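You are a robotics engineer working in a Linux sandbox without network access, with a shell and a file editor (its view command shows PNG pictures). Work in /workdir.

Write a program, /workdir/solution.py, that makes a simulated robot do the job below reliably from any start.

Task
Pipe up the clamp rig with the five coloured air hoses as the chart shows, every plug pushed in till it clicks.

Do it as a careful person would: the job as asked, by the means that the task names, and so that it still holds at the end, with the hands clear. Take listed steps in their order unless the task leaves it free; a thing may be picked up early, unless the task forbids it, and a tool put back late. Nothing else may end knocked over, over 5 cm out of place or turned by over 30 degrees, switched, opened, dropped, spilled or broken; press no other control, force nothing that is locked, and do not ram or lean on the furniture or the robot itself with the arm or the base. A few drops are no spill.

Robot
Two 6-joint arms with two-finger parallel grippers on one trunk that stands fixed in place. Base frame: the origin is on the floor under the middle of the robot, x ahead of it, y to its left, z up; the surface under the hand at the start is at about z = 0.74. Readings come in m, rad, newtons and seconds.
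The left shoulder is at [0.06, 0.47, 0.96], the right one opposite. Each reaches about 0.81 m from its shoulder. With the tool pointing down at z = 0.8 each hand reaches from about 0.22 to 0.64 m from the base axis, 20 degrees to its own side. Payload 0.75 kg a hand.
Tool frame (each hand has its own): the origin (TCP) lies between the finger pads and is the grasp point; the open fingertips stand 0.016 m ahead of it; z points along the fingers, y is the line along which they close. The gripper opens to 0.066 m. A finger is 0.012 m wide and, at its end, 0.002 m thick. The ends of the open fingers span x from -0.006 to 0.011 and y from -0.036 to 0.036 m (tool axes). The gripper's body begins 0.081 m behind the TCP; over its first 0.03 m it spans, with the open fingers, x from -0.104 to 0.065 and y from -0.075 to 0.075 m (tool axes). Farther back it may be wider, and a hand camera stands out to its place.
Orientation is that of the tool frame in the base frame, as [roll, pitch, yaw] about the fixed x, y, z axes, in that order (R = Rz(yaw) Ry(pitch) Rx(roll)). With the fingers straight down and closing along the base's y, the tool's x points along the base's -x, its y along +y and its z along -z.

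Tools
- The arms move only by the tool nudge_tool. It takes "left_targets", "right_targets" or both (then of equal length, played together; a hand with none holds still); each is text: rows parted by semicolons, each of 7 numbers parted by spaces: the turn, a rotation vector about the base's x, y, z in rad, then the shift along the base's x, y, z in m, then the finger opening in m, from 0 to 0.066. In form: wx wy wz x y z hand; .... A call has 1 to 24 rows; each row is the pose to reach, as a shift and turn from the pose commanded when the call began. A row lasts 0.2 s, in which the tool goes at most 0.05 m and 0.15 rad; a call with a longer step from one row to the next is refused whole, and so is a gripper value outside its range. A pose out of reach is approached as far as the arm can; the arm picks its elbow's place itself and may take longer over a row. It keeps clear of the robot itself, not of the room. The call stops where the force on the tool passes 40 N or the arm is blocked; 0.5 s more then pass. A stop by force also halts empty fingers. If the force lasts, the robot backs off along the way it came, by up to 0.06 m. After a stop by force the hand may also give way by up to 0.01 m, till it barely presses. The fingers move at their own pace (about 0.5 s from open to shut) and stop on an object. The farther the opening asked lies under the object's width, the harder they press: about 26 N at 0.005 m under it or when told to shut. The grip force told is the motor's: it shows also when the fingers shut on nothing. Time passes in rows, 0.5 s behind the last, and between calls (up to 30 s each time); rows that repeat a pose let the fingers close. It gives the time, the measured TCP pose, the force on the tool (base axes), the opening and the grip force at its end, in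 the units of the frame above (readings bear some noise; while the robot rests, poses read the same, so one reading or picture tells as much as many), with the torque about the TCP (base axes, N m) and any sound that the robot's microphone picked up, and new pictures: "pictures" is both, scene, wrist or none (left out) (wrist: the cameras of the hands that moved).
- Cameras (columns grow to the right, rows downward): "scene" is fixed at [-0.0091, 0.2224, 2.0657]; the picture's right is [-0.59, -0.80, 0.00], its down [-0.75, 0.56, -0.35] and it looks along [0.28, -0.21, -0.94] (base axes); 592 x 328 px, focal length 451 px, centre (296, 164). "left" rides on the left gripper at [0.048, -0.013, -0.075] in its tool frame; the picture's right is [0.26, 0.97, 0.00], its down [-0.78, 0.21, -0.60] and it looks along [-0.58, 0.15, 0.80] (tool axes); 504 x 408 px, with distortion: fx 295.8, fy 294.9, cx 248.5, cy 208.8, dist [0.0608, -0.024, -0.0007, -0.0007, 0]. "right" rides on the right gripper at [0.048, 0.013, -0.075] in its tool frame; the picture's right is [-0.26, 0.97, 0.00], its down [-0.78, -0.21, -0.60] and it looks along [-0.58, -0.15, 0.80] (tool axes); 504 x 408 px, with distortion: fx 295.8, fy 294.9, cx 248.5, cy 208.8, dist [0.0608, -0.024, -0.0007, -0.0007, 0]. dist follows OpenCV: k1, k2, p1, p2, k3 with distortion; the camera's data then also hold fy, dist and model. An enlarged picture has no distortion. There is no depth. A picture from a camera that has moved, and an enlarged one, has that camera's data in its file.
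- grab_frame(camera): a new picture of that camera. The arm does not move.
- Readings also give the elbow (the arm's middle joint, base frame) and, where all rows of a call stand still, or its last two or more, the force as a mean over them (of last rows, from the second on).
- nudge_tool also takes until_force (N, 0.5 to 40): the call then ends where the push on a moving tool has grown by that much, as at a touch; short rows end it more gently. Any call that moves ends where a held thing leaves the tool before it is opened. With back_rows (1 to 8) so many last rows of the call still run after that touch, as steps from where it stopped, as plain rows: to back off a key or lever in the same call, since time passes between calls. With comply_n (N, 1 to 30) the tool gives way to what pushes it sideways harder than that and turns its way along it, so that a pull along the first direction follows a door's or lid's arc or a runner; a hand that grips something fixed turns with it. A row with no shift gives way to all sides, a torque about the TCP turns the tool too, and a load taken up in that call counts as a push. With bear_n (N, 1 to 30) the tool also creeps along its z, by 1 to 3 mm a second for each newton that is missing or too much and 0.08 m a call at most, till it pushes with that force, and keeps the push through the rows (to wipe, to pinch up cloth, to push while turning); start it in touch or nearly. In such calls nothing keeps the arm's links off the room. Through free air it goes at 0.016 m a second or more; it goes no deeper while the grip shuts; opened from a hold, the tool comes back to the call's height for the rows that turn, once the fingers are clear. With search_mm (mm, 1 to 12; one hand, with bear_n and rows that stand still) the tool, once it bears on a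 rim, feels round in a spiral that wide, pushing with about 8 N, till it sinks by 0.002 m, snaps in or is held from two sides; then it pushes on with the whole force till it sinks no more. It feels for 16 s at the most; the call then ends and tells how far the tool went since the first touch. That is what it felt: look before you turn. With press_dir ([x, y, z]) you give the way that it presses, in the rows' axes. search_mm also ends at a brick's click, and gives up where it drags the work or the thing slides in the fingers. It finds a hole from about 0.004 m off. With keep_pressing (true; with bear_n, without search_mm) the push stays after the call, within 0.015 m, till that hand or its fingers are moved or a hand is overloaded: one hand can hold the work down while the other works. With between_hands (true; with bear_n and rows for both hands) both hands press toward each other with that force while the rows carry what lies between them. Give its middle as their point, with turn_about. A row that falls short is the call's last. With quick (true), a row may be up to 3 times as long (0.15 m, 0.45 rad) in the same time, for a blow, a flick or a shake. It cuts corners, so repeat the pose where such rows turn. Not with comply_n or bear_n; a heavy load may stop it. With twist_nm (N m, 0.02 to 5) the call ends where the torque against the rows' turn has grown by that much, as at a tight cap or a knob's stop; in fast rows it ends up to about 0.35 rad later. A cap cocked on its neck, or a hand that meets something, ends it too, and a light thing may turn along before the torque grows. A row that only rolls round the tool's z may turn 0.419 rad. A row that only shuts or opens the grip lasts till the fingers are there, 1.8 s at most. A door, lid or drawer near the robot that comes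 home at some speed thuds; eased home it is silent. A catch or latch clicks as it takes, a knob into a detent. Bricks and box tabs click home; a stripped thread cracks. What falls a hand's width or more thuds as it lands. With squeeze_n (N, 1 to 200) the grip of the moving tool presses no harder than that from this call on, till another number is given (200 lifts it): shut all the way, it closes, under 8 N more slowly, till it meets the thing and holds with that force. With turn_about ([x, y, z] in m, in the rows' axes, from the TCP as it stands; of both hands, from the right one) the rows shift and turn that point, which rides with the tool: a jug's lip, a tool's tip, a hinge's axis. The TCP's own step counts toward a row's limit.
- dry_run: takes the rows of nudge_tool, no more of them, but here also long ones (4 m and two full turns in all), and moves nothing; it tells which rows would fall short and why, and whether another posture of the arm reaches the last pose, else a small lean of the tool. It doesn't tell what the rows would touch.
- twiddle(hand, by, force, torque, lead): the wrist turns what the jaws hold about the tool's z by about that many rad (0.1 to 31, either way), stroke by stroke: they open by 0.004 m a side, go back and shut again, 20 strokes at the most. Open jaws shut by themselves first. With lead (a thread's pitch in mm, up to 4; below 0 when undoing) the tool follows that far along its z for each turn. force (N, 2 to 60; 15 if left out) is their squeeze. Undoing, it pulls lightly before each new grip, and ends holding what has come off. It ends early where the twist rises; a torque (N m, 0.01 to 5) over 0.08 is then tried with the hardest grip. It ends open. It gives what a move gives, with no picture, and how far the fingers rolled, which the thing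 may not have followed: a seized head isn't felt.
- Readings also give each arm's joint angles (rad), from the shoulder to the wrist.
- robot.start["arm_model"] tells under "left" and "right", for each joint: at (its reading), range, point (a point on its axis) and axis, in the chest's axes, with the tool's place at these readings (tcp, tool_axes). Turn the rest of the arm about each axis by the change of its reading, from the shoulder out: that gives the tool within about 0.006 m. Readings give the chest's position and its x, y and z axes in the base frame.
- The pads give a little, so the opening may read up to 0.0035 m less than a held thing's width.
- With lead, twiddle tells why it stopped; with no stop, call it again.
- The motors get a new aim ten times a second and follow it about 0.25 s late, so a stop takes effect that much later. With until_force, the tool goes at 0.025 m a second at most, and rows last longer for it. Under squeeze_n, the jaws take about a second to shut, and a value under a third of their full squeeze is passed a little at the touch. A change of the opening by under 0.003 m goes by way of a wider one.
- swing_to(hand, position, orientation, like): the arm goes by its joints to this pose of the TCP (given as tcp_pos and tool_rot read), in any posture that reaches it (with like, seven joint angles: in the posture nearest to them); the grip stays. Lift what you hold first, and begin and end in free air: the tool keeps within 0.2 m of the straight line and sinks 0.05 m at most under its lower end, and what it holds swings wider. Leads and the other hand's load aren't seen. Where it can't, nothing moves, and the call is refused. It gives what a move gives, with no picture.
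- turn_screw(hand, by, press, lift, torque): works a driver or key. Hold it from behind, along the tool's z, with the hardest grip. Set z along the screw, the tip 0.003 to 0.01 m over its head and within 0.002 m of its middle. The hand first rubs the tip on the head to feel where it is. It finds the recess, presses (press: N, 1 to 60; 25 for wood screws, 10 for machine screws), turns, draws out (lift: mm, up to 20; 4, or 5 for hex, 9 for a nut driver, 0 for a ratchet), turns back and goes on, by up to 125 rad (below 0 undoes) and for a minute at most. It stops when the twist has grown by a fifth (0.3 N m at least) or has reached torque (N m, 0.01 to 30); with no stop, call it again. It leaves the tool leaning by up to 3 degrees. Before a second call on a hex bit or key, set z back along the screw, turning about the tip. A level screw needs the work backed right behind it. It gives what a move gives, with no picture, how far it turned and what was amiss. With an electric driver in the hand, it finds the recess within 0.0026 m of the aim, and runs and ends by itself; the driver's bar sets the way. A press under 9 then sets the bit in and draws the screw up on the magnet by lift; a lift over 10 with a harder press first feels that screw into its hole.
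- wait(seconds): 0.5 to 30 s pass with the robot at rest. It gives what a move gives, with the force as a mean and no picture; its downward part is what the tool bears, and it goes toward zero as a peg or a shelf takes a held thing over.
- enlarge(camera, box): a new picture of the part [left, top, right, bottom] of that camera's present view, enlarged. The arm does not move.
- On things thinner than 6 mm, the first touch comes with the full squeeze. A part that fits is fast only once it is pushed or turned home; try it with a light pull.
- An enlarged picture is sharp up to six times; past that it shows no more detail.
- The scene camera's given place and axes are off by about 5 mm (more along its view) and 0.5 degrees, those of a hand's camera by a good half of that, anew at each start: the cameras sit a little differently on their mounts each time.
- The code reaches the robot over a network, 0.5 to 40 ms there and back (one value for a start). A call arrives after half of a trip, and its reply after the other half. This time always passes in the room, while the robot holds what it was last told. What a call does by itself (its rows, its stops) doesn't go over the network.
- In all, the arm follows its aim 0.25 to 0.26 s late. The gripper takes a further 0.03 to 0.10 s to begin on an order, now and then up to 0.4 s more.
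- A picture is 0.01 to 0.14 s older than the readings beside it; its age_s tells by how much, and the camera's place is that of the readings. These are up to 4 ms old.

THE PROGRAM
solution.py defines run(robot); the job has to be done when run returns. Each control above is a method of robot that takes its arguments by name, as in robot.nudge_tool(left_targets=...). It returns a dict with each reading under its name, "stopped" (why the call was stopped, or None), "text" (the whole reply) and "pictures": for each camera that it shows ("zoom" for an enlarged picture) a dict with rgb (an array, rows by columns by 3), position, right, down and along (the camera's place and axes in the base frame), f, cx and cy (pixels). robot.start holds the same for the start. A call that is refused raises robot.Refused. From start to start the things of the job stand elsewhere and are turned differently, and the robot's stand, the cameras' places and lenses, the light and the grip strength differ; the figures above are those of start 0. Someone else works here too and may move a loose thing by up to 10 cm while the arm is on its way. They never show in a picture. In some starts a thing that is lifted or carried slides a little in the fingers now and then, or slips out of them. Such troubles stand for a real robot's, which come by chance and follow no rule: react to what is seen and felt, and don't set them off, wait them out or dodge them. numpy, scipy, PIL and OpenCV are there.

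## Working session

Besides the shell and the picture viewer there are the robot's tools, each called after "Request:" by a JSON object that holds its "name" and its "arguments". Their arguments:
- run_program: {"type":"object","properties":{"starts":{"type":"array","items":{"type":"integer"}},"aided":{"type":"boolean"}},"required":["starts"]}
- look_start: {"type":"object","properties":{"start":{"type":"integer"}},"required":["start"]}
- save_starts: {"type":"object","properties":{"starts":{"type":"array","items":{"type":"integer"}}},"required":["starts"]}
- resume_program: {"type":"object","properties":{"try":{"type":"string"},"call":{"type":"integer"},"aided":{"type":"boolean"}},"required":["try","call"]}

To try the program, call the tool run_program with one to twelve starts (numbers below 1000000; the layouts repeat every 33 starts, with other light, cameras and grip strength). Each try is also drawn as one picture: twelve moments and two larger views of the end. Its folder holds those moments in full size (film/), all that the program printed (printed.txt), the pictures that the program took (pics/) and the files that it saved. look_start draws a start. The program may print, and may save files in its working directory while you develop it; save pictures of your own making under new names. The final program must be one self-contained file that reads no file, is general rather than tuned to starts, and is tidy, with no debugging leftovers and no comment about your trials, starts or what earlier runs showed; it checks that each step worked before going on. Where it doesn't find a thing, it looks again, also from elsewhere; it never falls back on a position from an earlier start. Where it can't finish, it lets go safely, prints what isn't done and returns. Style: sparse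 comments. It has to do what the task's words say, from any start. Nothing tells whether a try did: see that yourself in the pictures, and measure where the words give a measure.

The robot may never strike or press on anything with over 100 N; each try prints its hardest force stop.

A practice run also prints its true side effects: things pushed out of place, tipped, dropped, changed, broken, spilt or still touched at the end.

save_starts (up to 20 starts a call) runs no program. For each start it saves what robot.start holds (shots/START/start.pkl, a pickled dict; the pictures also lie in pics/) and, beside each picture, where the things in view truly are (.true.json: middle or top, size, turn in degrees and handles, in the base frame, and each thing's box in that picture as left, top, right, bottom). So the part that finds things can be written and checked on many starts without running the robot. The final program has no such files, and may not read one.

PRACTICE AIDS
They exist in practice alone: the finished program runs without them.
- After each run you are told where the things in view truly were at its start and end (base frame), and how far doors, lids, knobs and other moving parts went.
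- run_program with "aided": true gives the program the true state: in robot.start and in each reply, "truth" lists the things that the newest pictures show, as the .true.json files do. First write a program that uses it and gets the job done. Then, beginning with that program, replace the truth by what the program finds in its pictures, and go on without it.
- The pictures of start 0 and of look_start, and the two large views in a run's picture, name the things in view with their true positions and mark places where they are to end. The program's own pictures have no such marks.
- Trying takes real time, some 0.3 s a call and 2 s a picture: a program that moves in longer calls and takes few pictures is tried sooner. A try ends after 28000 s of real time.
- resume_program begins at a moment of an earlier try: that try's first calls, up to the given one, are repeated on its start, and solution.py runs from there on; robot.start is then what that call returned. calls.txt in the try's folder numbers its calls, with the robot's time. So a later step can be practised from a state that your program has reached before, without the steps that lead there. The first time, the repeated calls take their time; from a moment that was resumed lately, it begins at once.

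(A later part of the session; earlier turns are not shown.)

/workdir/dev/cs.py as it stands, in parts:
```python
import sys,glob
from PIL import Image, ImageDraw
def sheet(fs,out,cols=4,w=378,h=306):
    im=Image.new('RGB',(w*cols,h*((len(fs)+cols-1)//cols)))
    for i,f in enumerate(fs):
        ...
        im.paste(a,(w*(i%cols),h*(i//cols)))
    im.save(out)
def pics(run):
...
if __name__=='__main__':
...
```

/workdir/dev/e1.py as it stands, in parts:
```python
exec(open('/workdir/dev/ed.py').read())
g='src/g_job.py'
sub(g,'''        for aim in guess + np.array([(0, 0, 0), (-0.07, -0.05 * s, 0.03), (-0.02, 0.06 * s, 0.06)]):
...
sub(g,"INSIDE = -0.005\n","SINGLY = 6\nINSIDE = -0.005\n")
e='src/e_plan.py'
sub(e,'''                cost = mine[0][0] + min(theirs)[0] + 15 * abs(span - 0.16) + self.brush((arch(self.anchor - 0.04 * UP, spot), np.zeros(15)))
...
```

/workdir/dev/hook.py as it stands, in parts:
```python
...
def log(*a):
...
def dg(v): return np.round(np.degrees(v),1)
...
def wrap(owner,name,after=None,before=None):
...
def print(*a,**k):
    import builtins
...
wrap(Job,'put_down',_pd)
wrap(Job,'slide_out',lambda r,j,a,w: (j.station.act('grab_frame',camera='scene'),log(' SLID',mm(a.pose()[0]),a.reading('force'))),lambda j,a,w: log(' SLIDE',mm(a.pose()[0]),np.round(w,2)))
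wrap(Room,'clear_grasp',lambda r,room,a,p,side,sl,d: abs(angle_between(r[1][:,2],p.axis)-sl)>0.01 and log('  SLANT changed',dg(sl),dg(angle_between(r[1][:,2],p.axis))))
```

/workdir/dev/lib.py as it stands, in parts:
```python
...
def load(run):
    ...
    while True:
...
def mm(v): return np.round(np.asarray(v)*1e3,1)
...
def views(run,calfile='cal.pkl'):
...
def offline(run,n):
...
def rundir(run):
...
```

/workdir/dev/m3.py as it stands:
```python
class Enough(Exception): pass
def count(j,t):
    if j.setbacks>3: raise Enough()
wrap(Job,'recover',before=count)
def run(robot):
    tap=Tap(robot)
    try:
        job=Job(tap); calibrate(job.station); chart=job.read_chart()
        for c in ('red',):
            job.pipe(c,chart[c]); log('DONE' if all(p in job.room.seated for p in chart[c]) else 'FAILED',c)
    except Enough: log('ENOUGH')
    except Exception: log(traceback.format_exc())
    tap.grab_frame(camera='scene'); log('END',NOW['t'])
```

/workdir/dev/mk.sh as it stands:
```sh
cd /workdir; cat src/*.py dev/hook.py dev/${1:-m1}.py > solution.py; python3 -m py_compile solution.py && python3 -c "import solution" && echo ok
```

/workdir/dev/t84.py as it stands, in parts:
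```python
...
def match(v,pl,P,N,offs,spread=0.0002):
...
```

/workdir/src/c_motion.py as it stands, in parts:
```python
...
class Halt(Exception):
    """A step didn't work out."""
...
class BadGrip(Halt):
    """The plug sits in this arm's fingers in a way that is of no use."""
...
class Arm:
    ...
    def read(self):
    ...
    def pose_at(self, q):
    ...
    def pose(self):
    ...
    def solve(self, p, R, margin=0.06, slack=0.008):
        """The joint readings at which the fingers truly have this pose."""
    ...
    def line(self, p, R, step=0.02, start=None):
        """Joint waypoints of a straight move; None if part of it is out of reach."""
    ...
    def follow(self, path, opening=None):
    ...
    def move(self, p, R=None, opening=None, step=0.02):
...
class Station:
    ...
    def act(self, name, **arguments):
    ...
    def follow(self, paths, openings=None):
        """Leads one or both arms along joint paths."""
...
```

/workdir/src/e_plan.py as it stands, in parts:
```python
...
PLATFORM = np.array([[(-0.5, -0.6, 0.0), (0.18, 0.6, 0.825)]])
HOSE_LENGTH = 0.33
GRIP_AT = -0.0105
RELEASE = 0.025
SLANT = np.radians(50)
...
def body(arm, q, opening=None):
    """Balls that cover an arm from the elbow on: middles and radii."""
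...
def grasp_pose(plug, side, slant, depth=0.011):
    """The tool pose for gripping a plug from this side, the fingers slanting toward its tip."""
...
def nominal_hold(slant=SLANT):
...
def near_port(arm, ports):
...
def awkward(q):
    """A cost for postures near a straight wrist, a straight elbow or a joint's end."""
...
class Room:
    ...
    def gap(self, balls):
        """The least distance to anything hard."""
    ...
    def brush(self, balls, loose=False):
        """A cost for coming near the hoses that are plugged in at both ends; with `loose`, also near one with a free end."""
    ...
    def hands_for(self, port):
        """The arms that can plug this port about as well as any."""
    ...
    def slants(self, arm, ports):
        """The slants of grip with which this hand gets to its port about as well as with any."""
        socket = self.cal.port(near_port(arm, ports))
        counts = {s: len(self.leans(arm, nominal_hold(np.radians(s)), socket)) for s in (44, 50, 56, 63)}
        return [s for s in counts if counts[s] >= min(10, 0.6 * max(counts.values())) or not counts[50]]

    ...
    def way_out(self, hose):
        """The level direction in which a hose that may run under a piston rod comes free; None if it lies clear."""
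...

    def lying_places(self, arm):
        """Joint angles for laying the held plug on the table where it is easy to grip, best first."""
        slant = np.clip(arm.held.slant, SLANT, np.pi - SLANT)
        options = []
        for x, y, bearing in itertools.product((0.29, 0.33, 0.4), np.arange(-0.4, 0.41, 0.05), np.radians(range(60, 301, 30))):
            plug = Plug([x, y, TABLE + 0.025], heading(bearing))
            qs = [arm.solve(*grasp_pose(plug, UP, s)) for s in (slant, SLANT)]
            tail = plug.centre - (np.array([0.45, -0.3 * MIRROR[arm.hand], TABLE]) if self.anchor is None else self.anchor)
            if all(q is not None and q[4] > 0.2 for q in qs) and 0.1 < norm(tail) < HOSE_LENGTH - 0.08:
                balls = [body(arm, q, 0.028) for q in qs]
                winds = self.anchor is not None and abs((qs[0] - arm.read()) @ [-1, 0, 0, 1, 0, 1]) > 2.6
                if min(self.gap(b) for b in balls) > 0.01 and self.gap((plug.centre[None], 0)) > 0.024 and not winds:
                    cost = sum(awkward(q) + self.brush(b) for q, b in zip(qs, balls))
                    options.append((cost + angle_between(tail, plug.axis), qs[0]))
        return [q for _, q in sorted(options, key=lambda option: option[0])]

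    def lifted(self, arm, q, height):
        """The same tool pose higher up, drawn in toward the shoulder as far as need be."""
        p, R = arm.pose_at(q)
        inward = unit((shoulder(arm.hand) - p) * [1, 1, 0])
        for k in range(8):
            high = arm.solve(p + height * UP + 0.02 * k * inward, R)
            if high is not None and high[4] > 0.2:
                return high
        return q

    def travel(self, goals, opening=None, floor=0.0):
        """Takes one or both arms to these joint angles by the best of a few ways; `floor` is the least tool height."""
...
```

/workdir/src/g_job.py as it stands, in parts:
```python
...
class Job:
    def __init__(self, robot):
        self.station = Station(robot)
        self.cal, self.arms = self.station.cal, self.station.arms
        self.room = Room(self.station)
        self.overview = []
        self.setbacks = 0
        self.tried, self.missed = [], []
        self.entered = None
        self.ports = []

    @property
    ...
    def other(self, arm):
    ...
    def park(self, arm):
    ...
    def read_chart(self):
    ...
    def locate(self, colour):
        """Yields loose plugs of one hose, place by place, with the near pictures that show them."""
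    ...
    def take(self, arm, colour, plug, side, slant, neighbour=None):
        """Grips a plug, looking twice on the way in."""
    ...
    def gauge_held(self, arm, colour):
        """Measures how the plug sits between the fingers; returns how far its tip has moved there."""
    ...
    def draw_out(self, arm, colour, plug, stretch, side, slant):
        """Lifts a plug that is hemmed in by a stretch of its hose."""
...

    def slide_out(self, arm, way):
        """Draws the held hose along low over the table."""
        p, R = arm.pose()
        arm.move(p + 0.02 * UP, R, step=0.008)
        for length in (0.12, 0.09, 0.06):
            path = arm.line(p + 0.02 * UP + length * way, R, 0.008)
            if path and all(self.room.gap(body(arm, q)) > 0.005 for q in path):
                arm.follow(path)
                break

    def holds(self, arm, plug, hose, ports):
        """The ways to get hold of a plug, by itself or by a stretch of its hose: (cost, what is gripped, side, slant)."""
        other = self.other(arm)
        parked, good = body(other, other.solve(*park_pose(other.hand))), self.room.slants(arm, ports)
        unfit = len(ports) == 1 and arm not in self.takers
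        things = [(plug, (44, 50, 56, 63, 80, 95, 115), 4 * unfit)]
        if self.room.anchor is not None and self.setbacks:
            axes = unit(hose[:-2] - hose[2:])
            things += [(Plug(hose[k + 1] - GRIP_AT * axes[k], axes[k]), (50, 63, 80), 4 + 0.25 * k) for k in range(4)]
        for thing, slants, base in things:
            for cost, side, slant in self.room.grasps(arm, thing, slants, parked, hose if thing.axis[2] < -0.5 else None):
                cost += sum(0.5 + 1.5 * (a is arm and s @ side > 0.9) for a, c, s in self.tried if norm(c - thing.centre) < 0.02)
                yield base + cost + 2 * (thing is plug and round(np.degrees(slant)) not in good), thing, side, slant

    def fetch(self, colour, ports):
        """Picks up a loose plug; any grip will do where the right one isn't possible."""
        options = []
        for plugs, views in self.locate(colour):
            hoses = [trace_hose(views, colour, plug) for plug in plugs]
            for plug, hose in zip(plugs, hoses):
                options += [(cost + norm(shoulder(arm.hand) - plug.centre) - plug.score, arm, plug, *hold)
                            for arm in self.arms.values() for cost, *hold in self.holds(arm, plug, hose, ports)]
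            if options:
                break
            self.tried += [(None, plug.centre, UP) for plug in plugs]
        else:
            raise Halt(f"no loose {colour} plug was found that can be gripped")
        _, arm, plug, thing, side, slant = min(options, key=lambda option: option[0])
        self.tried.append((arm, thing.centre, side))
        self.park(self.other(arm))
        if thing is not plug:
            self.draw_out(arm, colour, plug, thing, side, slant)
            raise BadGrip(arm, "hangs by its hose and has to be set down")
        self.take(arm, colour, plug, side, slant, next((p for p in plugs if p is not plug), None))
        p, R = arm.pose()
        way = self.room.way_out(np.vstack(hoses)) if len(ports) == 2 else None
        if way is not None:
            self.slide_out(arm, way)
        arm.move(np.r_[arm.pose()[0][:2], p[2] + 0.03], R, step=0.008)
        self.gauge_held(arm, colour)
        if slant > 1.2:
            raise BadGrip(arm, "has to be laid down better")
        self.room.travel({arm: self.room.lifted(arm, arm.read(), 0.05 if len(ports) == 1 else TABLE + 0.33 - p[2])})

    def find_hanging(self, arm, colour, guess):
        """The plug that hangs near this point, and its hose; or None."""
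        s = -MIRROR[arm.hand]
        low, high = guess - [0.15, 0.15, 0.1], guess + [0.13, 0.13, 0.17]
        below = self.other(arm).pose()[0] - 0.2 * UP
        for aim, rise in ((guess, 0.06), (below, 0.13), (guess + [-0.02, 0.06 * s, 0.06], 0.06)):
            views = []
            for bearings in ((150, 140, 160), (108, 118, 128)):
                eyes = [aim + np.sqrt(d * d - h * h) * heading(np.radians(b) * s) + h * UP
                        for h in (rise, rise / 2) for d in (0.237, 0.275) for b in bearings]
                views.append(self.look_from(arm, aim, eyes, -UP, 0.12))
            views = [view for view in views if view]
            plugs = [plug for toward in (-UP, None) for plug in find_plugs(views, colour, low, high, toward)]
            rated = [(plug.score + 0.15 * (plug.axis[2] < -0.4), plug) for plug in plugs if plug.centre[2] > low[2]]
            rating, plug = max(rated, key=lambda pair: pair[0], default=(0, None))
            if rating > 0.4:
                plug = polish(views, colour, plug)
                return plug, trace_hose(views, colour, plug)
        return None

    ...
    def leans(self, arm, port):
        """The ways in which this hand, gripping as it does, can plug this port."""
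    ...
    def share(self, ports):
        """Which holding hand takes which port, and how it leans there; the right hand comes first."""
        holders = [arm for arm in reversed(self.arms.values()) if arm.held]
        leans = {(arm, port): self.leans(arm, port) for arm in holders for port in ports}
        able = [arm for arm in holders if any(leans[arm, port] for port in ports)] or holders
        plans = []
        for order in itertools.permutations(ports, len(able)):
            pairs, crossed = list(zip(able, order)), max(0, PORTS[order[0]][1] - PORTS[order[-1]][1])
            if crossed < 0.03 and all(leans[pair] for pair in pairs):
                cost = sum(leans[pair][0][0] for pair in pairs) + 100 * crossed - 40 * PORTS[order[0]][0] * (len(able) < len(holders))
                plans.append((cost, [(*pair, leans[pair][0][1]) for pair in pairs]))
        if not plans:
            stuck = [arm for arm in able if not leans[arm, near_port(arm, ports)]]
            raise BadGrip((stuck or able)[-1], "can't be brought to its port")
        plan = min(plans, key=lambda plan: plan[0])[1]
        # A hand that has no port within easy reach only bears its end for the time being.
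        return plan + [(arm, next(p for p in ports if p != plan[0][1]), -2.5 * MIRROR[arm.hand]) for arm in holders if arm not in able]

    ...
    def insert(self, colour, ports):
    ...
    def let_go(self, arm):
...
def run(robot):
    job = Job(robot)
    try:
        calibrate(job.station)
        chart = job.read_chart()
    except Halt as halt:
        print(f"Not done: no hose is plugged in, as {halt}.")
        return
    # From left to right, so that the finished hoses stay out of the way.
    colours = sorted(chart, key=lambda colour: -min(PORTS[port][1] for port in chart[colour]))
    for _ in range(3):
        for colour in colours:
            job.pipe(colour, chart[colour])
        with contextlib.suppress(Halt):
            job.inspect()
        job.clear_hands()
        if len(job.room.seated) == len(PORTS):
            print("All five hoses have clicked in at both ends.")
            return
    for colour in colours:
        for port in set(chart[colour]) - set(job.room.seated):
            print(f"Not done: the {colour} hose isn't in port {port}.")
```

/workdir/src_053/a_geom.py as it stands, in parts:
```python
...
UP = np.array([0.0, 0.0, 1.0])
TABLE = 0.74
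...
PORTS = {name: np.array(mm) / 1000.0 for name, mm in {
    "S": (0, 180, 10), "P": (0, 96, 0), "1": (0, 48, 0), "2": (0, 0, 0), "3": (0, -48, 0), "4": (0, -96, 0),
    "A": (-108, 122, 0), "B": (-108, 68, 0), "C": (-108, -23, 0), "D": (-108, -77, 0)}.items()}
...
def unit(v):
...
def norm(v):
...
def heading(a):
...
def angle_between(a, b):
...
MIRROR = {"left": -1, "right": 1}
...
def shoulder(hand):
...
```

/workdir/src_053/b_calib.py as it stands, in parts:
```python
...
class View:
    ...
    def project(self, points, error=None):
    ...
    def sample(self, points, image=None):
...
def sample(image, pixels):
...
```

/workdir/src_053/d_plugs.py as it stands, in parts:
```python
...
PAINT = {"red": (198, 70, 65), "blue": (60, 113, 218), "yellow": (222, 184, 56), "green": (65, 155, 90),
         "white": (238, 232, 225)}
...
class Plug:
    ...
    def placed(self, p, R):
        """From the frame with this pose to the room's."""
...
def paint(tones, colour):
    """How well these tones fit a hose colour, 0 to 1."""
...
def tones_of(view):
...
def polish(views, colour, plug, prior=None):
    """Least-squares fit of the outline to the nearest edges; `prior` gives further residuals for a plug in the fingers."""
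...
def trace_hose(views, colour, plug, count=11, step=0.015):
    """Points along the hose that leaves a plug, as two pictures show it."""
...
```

View /workdir/dev/cs.png

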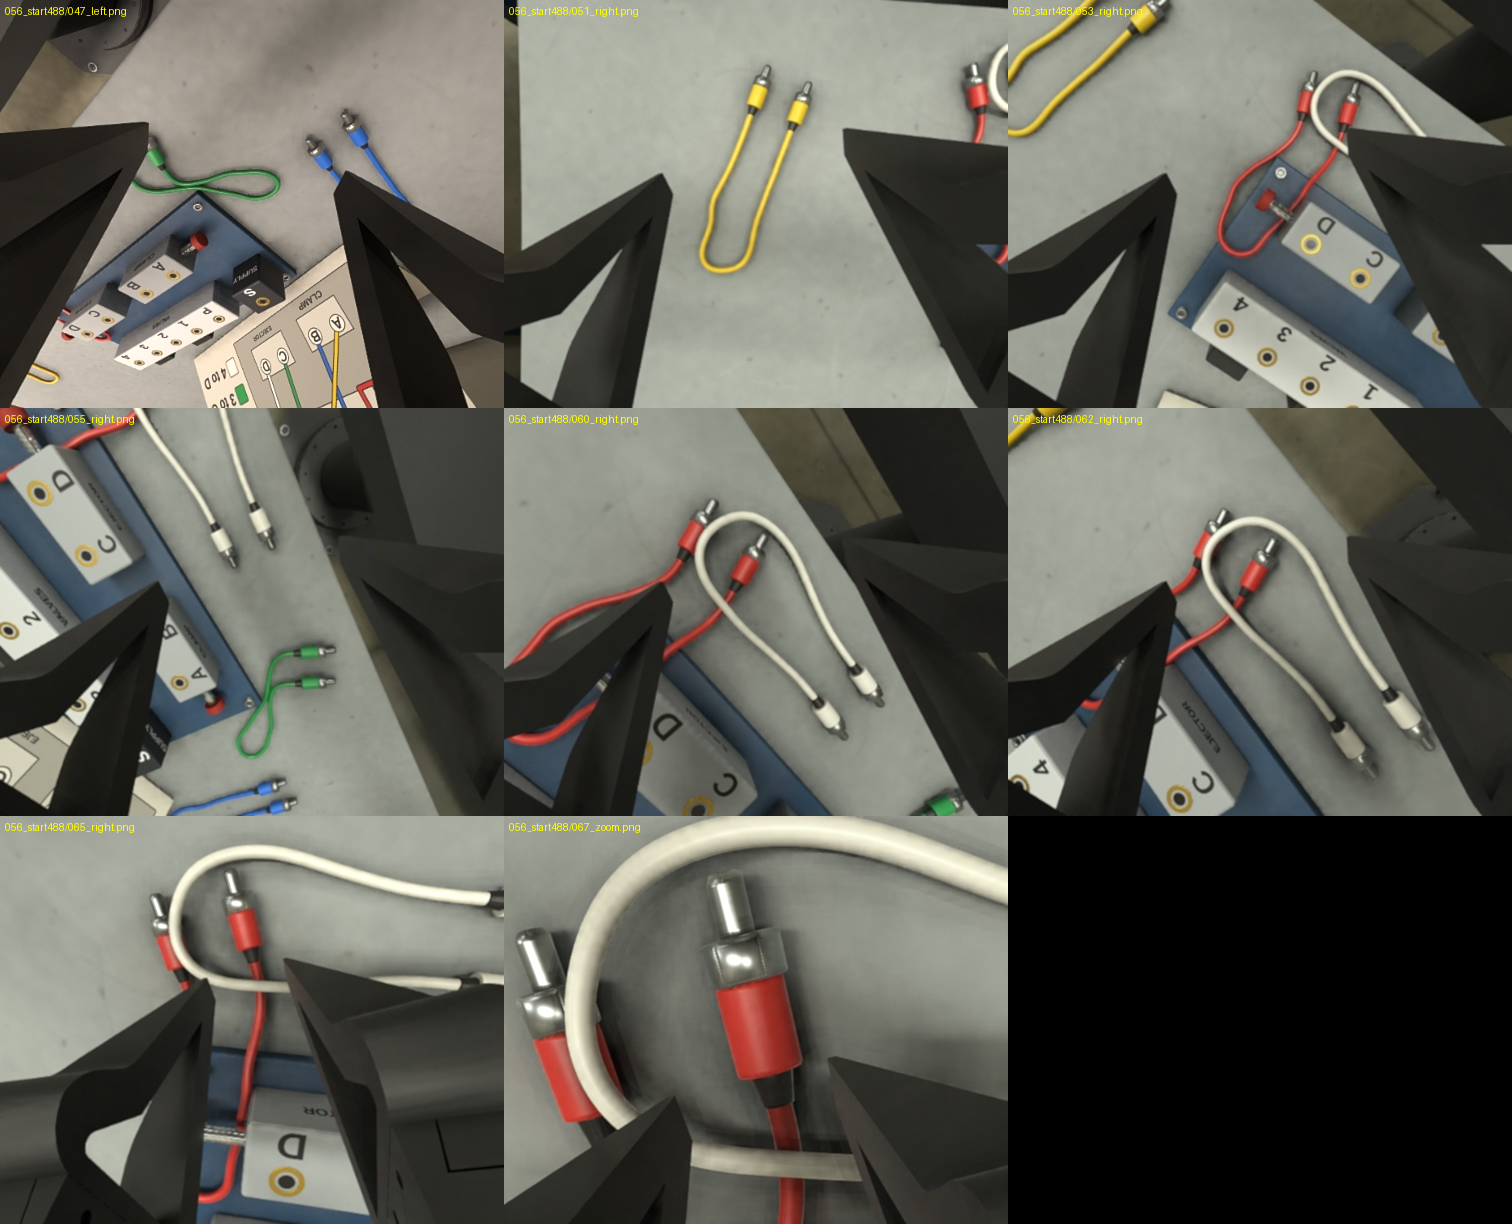

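```bash
cd /workdir; nproc; grep -n "def paint" -B2 -A14 src/d_plugs.py; grep -n "def tones_of" -A12 src/*.py; grep -n "def sample" -A10 src/*.py; python3 - <<'E'
import glob,re,os,collections
have=collections.defaultdict(list)
for d in sorted(glob.glob('/workdir/runs/0[2-5]*')):
    if os.path.exists(d+'/log.pkl') and os.path.exists(d+'/log.txt') and os.path.exists(d+'/cal.pkl'):
        m=re.search(r'start(\d+)$',d)
        if m and open(d+'/log.txt').read().count("('fetch'")>=4: have[int(m[1])%33].append(os.path.basename(d))
print(len(have)); print({k:v[-2:] for k,v in sorted(have.items())})
E
```

```text
2
39-
40-
41:def paint(tones, colour):
42-    """How well these tones fit a hose colour, 0 to 1."""
43-    hue = tone(PAINT[colour])[1:]
44-    if colour == "white":
45-        return np.exp(-((tones[..., 1:] - hue) ** 2).sum(-1) / 1.2) * np.clip((tones[..., 0] - 13.6) / 1.5, 0, 1)
46-    along = tones[..., 1:] @ hue / (hue @ hue)
47-    across = tones[..., 1:] @ [-hue[1], hue[0]] / (hue @ hue) / np.maximum(along, 0.1)
48-    return np.clip(along * 1.6 - 0.25, 0, 1) * np.exp(-(across / 0.24) ** 2)
49-
50-
51-def tones_of(view):
52-    if view.tones is None:
53-        view.tones = tone(cv2.GaussianBlur(view.rgb, (0, 0), 0.6))
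54-    return view.tones
55-
src/d_plugs.py:51:def tones_of(view):
src/d_plugs.py-52-    if view.tones is None:
src/d_plugs.py-53-        view.tones = tone(cv2.GaussianBlur(view.rgb, (0, 0), 0.6))
src/d_plugs.py-54-    return view.tones
src/d_plugs.py-55-
src/d_plugs.py-56-
src/d_plugs.py-57-def facing(centres, axes, eye):
src/d_plugs.py-58-    """For each plug: its axis, its side, its front toward the eye, and the axis as the eye sees it."""
src/d_plugs.py-59-    sight = unit(eye - centres)
src/d_plugs.py-60-    side = unit(np.cross(axes, sight))
src/d_plugs.py-61-    return np.stack([axes, side, np.cross(side, axes), np.cross(sight, side)], -2)
src/d_plugs.py-62-
src/d_plugs.py-63-
src/b_calib.py:104:    def sample(self, points, image=None):
src/b_calib.py-105-        return sample(self.rgb if image is None else image, self.project(points))
src/b_calib.py-106-
src/b_calib.py-107-
src/b_calib.py-108-PIXEL_SHIFT = 0.5
src/b_calib.py-109-RING, RING_HEIGHT = (0.0062, 0.009), 0.0002
src/b_calib.py-110-
src/b_calib.py-111-
src/b_calib.py:112:def sample(image, pixels):
src/b_calib.py-113-    flat = pixels.reshape(-1, 2).astype(np.float32)
src/b_calib.py-114-    count = len(flat)
src/b_calib.py-115-    flat = np.pad(flat, ((0, -count % 1024), (0, 0))).reshape(-1, 1024, 2)
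src/b_calib.py-116-    out = cv2.remap(image, flat, None, cv2.INTER_LINEAR, borderMode=cv2.BORDER_REPLICATE)
src/b_calib.py-117-    return out.reshape(-1, *image.shape[2:])[:count].reshape(pixels.shape[:-1] + image.shape[2:])
src/b_calib.py-118-
src/b_calib.py-119-
src/b_calib.py-120-def yellowness(rgb):
src/b_calib.py-121-    return ((rgb[..., 0] + rgb[..., 1]) / 2 - rgb[..., 2]) / (rgb.mean(-1) + 30)
src/b_calib.py-122-
8
{3: ['045_start333'], 6: ['045_start336', '045_start369'], 7: ['045_start337'], 9: ['045_start339', '045_start372'], 24: ['045_start354', '045_start387'], 25: ['045_start355', '045_start388'], 26: ['056_start488'], 27: ['045_start357', '045_start390']}
```

```bash
cd /workdir; cat >> src/d_plugs.py <<'E'


def crossing(views, colour, hose, top):
    """The point at which a hose of the colour `top` hides a short piece of this traced one in every picture; or None."""
    points, hidden = np.linspace(hose[:-1], hose[1:], 10, endpoint=False, axis=1).reshape(-1, 3), True
    for view in views:
        tones = sample(tones_of(view), view.project(points))
        own = paint(tones, colour) > 0.5
        before, after = (np.convolve(own, np.arange(-7, 8) * way > 0, "same") >= 3 for way in (1.0, -1.0))
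        hidden &= np.convolve((paint(tones, top) > 0.6) & before & after, np.ones(11), "same") > 1
    return points[hidden][0] if hidden.any() else None
E
sed -i 's/np.convolve(own, np.arange(-7, 8) \* way > 0, "same") >= 3 for way in (1.0, -1.0))/np.convolve(own * 1, np.arange(-8, 9) * way > 0, "same") >= 3 for way in (1, -1))/' src/d_plugs.py
cat > dev/t96.py <<'E'
exec(open('/workdir/dev/lib.py').read())
import re
for run in sys.argv[1:]:
    L,cal,V=views(run); txt=open(rundir(run)+'/log.txt').read().split('\n'); mode=None
    for l in txt:
        if '==' in l: mode=l
        m=re.match(r'\[(\d+)\]   find (\w+) 2 ',l)
        if m and "'fetch'" in mode and mode.count("'")>=8:
            n,col=int(m[1]),m[2]; vs=[V[i] for i in sorted(V) if i<=n][-2:]; out=[]
            for part in l.split('|')[1:3]:
                g=re.match(r' \[(.*?)\] tilt (\S+) az (\S+) s=(\S+)',part); c=np.array(g[1].split(),float)/1e3; t,a=np.radians([float(g[2]),float(g[3])])
                if float(g[4])<0.35: continue
                p=polish(vs,col,Plug(c,np.sin(t)*heading(a)-np.cos(t)*UP)); h=trace_hose(vs,col,p)
                for top in PAINT:
                    x=None if top==col else crossing(vs,col,h,top)
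                    if x is not None: out.append((top,mm(x-p.centre).round().tolist()))
            print(run,n,col,out)
E
(python3 dev/t96.py 056_start{488,455,356,125,158,122,452,462,464,472,485} 045_start333 045_start336 > /tmp/a.txt 2>&1 &  python3 dev/t96.py 045_start{337,339,354,355,357,390,388} > /tmp/b.txt 2>&1; wait); cat /tmp/a.txt /tmp/b.txt
```

```text
056_start488 50 red [('white', [32.0, 10.0, 3.0])]
056_start455 50 red [('white', [32.0, 9.0, 2.0])]
056_start356 50 red [('white', [32.0, 10.0, 1.0])]
056_start125 50 red [('white', [32.0, 10.0, 1.0])]
056_start158 50 red [('white', [32.0, 11.0, 1.0])]
056_start122 50 red []
056_start452 50 red []
056_start452 91 red []
056_start462 50 red []
056_start464 50 red []
056_start464 167 red []
056_start464 172 red []
056_start464 177 red []
056_start464 182 red []
056_start464 187 red []
056_start464 212 red []
056_start464 217 red []
056_start464 222 red []
056_start464 227 red []
056_start464 232 red []
056_start472 48 red []
056_start485 50 red []
045_start333 54 red []
045_start333 133 blue []
045_start333 269 yellow []
045_start333 351 green []
045_start333 441 green []
045_start333 550 white []
045_start336 52 red []
045_start336 135 blue []
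045_start336 212 yellow []
045_start336 299 green []
045_start336 384 white []
045_start337 58 red []
045_start337 137 blue []
045_start337 215 yellow []
045_start337 295 green []
045_start337 381 white []
045_start339 48 red []
045_start339 140 blue []
045_start339 222 yellow []
045_start339 324 green []
045_start339 406 white []
045_start354 54 red []
045_start354 130 blue []
045_start354 235 yellow []
045_start354 330 green []
045_start354 408 white []
045_start354 451 white []
045_start355 50 red []
045_start355 130 blue [('green', [87.0, -8.0, -1.0])]
045_start355 212 yellow []
045_start355 294 green []
045_start355 419 white []
045_start357 54 red []
045_start357 173 blue []
045_start357 257 yellow []
045_start357 354 green []
045_start357 472 white []
045_start390 50 red []
045_start390 176 blue []
045_start390 256 yellow []
045_start390 362 green []
045_start390 468 white []
045_start388 48 red []
045_start388 135 blue []
045_start388 273 yellow []
045_start388 317 yellow []
045_start388 441 green []
045_start388 561 white []
```

```bash
cd /workdir; for d in runs/05[45]_start{488,455,356,125,158,26,59,92}; do [ -f $d/log.txt ] && { echo "== $d"; grep -E "find red 2| take |SLID|SLANT|PRINT|share|DONE|FAILED|ENOUGH|PUT" $d/log.txt | cut -c1-220 | head -9; }; done;  python3 - <<'E'
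import sys; sys.path.insert(0,'dev')
from cs import sheet,pics
n=lambda f:int(f.split('/')[-1].split('_')[0])
fs=[]
for r in ('046_start455','039_start356'):
    P=pics(r); f=[f for f in P if 58<=n(f)<=100][:8]; fs+=f
print(fs)
if fs: sheet(fs,'dev/cs.png',4)
E
```

```text
['runs/039_start356/pics/061_right.png', 'runs/039_start356/pics/063_right.png', 'runs/039_start356/pics/066_right.png', 'runs/039_start356/pics/068_zoom.png', 'runs/039_start356/pics/076_zoom.png', 'runs/039_start356/pics/082_zoom.png', 'runs/039_start356/pics/084_left.png', 'runs/039_start356/pics/087_left.png']
```

View /workdir/dev/cs.png

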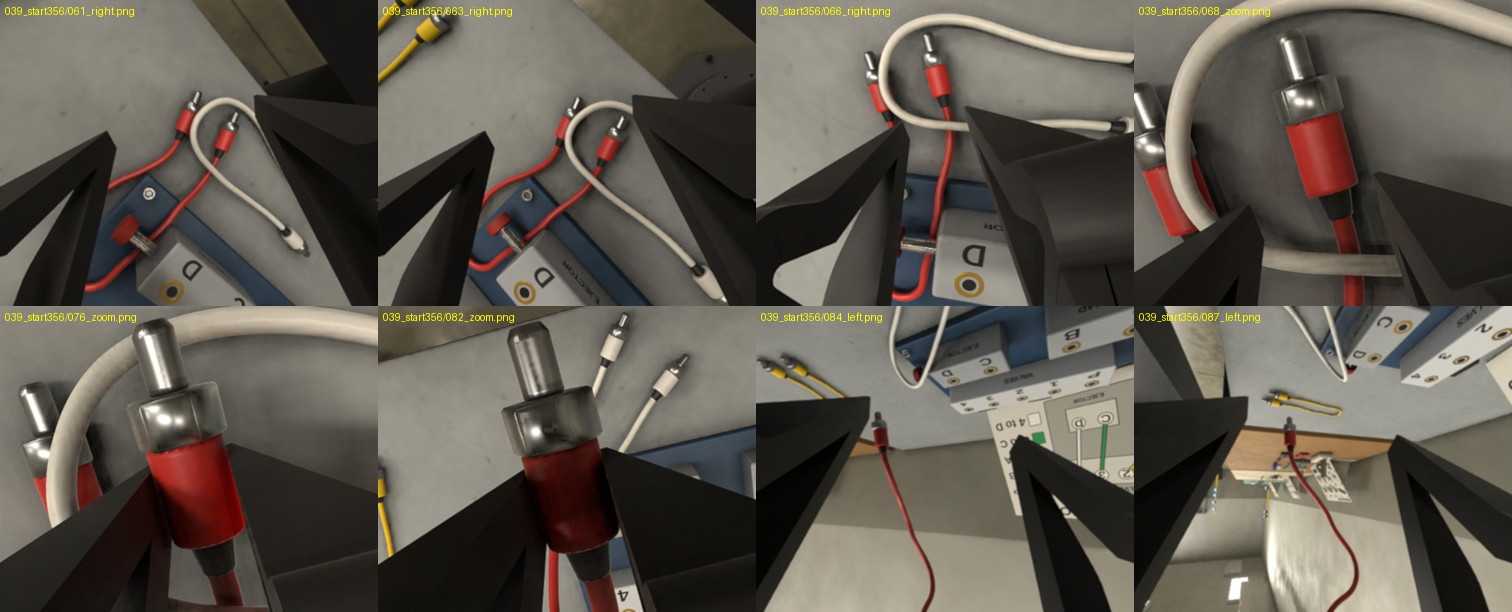

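```bash
cd /workdir; python3 - <<'E'
import re
def sub(f,a,b):
    s=open(f).read(); assert s.count(a)==1,(f,a,s.count(a)); open(f,'w').write(s.replace(a,b))
G='src/g_job.py'; P='src/e_plan.py'
s=open(G).read()
a=s.index('    def slide_out(self'); b=s.index('    def holds(self')
s=s[:a]+'''    def slide(self, arm, shift):
        """Draws the gripped hose along low over the table, as far as the hand is free to go."""
        p, R = arm.pose()
        arm.move(p + 0.02 * UP, R, step=0.008)
        for share in (1, 0.75, 0.5):
            path = arm.line(p + 0.02 * UP + share * shift, R, 0.008)
            if path and all(self.room.gap(body(arm, q)) > 0.005 for q in path):
                arm.follow(path)
                break

'''+s[b:]
a=s.index('    def fetch(self'); b=s.index('    def find_hanging(self')
s=s[:a]+'''    def draw_off(self, colour, point):
        """Draws a hose, plug by plug, away from the point where it lies across another one."""
        self.drawn.append(colour)
        plugs, _ = next(self.locate(colour), ([], None))
        self.overview = []
        for plug, neighbour in zip(plugs, plugs[1:] + [None]):
            options = [(cost + norm(shoulder(arm.hand) - plug.centre), arm, *hold)
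                       for arm in self.arms.values() for cost, _, *hold in self.holds(arm, plug, None, self.chart[colour])]
            if options:
                _, arm, side, slant = min(options, key=lambda option: option[0])
                self.park(self.other(arm))
                self.take(arm, colour, plug, side, slant, neighbour)
                arm.held = None
                shift = 0.075 * unit((plug.centre - point) * [1, 1, 0])
                self.slide(arm, np.maximum(shift, [min(0, TABLE_FRONT - plug.centre[0]), -1, 0]))
                self.let_go(arm)
        for arm in self.arms.values():
            self.park(arm)

    def uncover(self, colour, hoses, views):
        """Clears away a loose hose that lies across this one near a plug; tells whether there was one."""
        for top, hose in itertools.product(self.chart, hoses):
            if top not in (colour, *self.room.seated.values()) and self.drawn.count(top) < 2:
                point = crossing(views, colour, hose[:5], top)
                if point is not None:
                    self.draw_off(top, point)
                    return True
        return False

    def fetch(self, colour, ports):
        """Picks up a loose plug; any grip will do where the right one isn't possible."""
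        options = []
        for plugs, views in self.locate(colour):
            hoses = [trace_hose(views, colour, plug) for plug in plugs]
            if len(ports) == 2 and self.uncover(colour, hoses, views):
                return
            for plug, hose in zip(plugs, hoses):
                options += [(cost + norm(shoulder(arm.hand) - plug.centre) - plug.score, arm, plug, *hold)
                            for arm in self.arms.values() for cost, *hold in self.holds(arm, plug, hose, ports)]
            if options:
                break
            self.tried += [(None, plug.centre, UP) for plug in plugs]
        else:
            raise Halt(f"no loose {colour} plug was found that can be gripped")
        _, arm, plug, thing, side, slant = min(options, key=lambda option: option[0])
        self.tried.append((arm, thing.centre, side))
        self.park(self.other(arm))
        if thing is not plug:
            self.draw_out(arm, colour, plug, thing, side, slant)
            raise BadGrip(arm, "hangs by its hose and has to be set down")
        self.take(arm, colour, plug, side, slant, next((p for p in plugs if p is not plug), None))
        p, R = arm.pose()
        way = self.room.way_out(np.vstack(hoses)) if len(ports) == 2 else None
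        if way is not None:
            self.slide(arm, 0.12 * way)
        arm.move(np.r_[arm.pose()[0][:2], p[2] + 0.03], R, step=0.008)
        self.gauge_held(arm, colour)
        if slant > 1.2 or len(ports) == 2 and self.setbacks < 4 and self.too_steep(arm, near_port(arm, ports)):
            raise BadGrip(arm, "has to be laid down better")
        self.room.travel({arm: self.room.lifted(arm, arm.read(), 0.05 if len(ports) == 1 else TABLE + 0.33 - p[2])})

    def too_steep(self, arm, port):
        """Whether the slant of its grip keeps a hand from a port that it is otherwise fit for."""
        return arm in self.room.hands_for(port) and len(self.leans(arm, port)) < 3

'''+s[b:]
open(G,'w').write(s)
sub(G,"        self.tried, self.missed = [], []\n        self.entered = None\n        self.ports = []\n","        self.tried, self.missed, self.drawn = [], [], []\n        self.entered = None\n        self.chart, self.ports = {}, []\n")
sub(G,"        chart = job.read_chart()\n","        chart = job.chart = job.read_chart()\n")
sub(P,"HOSE_LENGTH = 0.33\n","TABLE_FRONT = 0.27\nHOSE_LENGTH = 0.33\n")
s=open(P).read()
a=s.index('    def lying_places(self'); b=s.index('    def lifted(self')
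s=s[:a]+'''    def lying_places(self, arm):
        """Joint angles for laying the held plug on the table where it is easy to grip, best first."""
        slant, now = np.clip(arm.held.slant, SLANT, np.pi - SLANT), arm.held.placed(*arm.pose())
        # A hose that still lies on the table is moved as little as will do.
        lying = self.anchor is None and now.centre[2] < TABLE + 0.06 and abs(now.axis[2]) < 0.5
        bearings, options = np.radians(range(0, 360, 30) if lying else range(60, 301, 30)), []
        for x, y, bearing in itertools.product((0.29, 0.33, 0.4), np.arange(-0.4, 0.41, 0.05), bearings):
            plug = Plug([x, y, TABLE + 0.025], heading(bearing))
            qs = [arm.solve(*grasp_pose(plug, UP, s)) for s in (slant, SLANT)]
            tail = plug.centre - (np.array([0.45, -0.3 * MIRROR[arm.hand], TABLE]) if self.anchor is None else self.anchor)
            if all(q is not None and q[4] > 0.2 for q in qs) and (lying or 0.1 < norm(tail) < HOSE_LENGTH - 0.08):
                balls = [body(arm, q, 0.028) for q in qs]
                winds = self.anchor is not None and abs((qs[0] - arm.read()) @ [-1, 0, 0, 1, 0, 1]) > 2.6
                if min(self.gap(b) for b in balls) > 0.01 and self.gap((plug.centre[None], 0)) > 0.024 and not winds:
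                    cost = sum(awkward(q) + self.brush(b) for q, b in zip(qs, balls))
                    if lying:
                        cost += 5 * norm(plug.centre - now.centre) + 100 * max(0, 0.03 - self.gap([part[48:] for part in balls[1]]))
                    options.append((cost + angle_between(now.axis if lying else tail, plug.axis), qs[0]))
        return [q for _, q in sorted(options, key=lambda option: option[0])]

'''+s[b:]
open(P,'w').write(s)
sub(P,"nominal_hold(np.radians(s)), socket)) for s in (44, 50, 56, 63)}","nominal_hold(np.radians(s + 4 * (s == 56))), socket)) for s in (44, 50, 56, 63)}")
H='dev/hook.py'
sub(H,"wrap(Job,'slide_out',","wrap(Job,'slide',")
open(H,'a').write("wrap(Job,'draw_off',lambda r,j,c,p: (j.station.act('grab_frame',camera='scene'),log(' DRAWN_OFF')),lambda j,c,p: log(' DRAW_OFF',c,mm(p)))\n")
for f in ('dev/m1.py','dev/m3.py'):
    s=open(f).read(); open(f,'w').write(s.replace('chart=job.read_chart()','chart=job.chart=job.read_chart()'))
E
cat dev/m1.py; cat > dev/t97.py <<'E'
exec(open('/workdir/dev/lib.py').read())
import re
for run in ('056_start462','056_start464','056_start485','056_start488','056_start472'):
    L=load(run); txt=open(rundir(run)+'/log.txt').read()
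    n=int(re.search(r'\[(\d+)\]   held right',txt)[1]); m=int(re.search(r"\[(\d+)\] == \('hand_over'",txt)[1])
    job=offline(run,m); arm=job.arms['right']
    st=dict([r for _,_,r in L[:n+1] if 'left_tcp_pos' in r][-1]); job.station.state=st
    now=arm.held.placed(*arm.pose()); print(run,job.room.slants(arm,['S','P']),job.too_steep(arm,'P'),mm(now.centre),dg(np.arctan2(now.axis[1],now.axis[0])))
    for q in job.room.lying_places(arm)[:3]:
        p=arm.held.placed(*arm.pose_at(q)); print('   ',mm(p.centre),dg(np.arctan2(p.axis[1],p.axis[0])), mm(job.room.gap([x[48:] for x in body(arm,q)])))
E
grep -n "def reading" -A4 src/c_motion.py; python3 dev/t97.py
```

```text
run0=run
class Enough(Exception): pass
def count(j,t):
    NOW['set']=NOW.get('set',0)+1
    if NOW["set"]>19: raise Enough()
wrap(Job,'recover',before=count)
def piped(r,j,col,ports):
    j.station.act('grab_frame',camera='scene')
    log('DONE' if all(p in j.room.seated for p in ports) else 'FAILED',col,NOW['t'],[t['centre'] for t in NOW['truth'] if t['name']==col+' hose plug'])
wrap(Job,'pipe',piped)
def run(robot):
    tap=Tap(robot)
    try: run0(tap)
    except Enough: log('ENOUGH')
    except Exception: log(traceback.format_exc())
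    tap.grab_frame(camera='scene'); log('END',NOW['t'])
38:    def reading(self, name):
39-        return self.station.state[f"{self.hand}_{name}"]
40-
41-    @property
42-    def width(self):
056_start462 [44, 50] True [ 452.3 -316.5  774.1] -158.0
    [ 399.9 -350.   763.7] -150.1 46.1
    [ 399.9 -400.   763.7] -150.1 63.1
    [ 399.9 -299.9  763.7] 179.9 44.2
056_start464 [44, 50] True [ 322.2 -388.1  778.8] -149.0
    [ 320.5 -404.7  764.2] -151.2 79.8
    [ 280.5 -404.7  764.2] -151.2 79.8
    [ 390.5 -404.7  764.2] -151.2 79.8
056_start485 [44, 50] True [ 363.  -362.3  778.3] -143.8
    [ 324.3 -402.5  765.2] -151.1 75.4
    [ 394.3 -402.5  765.2] -151.1 75.1
    [ 284.3 -402.5  765.2] -151.1 76.4
056_start488 [44, 50] True [ 280.7 -318.4  776.3] -162.9
    [ 291.8 -350.1  762.3] 178.8 75.5
    [ 331.8 -350.1  762.3] 178.8 69.6
    [ 291.6 -399.2  762.3] -151.2 75.2
056_start472 [44, 50] True [ 320.7 -352.2  781.8] -144.3
    [ 323.  -354.3  765.2] -148.0 63.7
    [ 323.  -404.3  765.2] -148.0 95.6
    [ 283.  -404.3  765.2] -148.0 76.7
```

```bash
cd /workdir; python3 - <<'E'
def sub(f,a,b):
    s=open(f).read(); assert s.count(a)==1,(f,a,s.count(a)); open(f,'w').write(s.replace(a,b))
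G='src/g_job.py'; P='src/e_plan.py'
sub(P,"        counts = {s: len(self.leans(arm, nominal_hold(np.radians(s + 4 * (s == 56))), socket)) for s in (44, 50, 56, 63)}",
"        counts = {s: min(len(self.leans(arm, nominal_hold(slant), socket)) for slant in np.radians([s, s + 4])) for s in (44, 50, 56, 63)}")
sub(G,"""                cost = sum(leans[pair][0][0] for pair in pairs) + 100 * crossed - 40 * PORTS[order[0]][0] * (len(able) < len(holders))
""","""                cost = sum(leans[pair][0][0] for pair in pairs) + 100 * crossed
                if len(able) < len(holders):
                    cost += PORTS[order[0]][:2] @ [-40, 10 * MIRROR[able[0].hand]]
""")
E
sh dev/mk.sh m3
```

```text
ok
```

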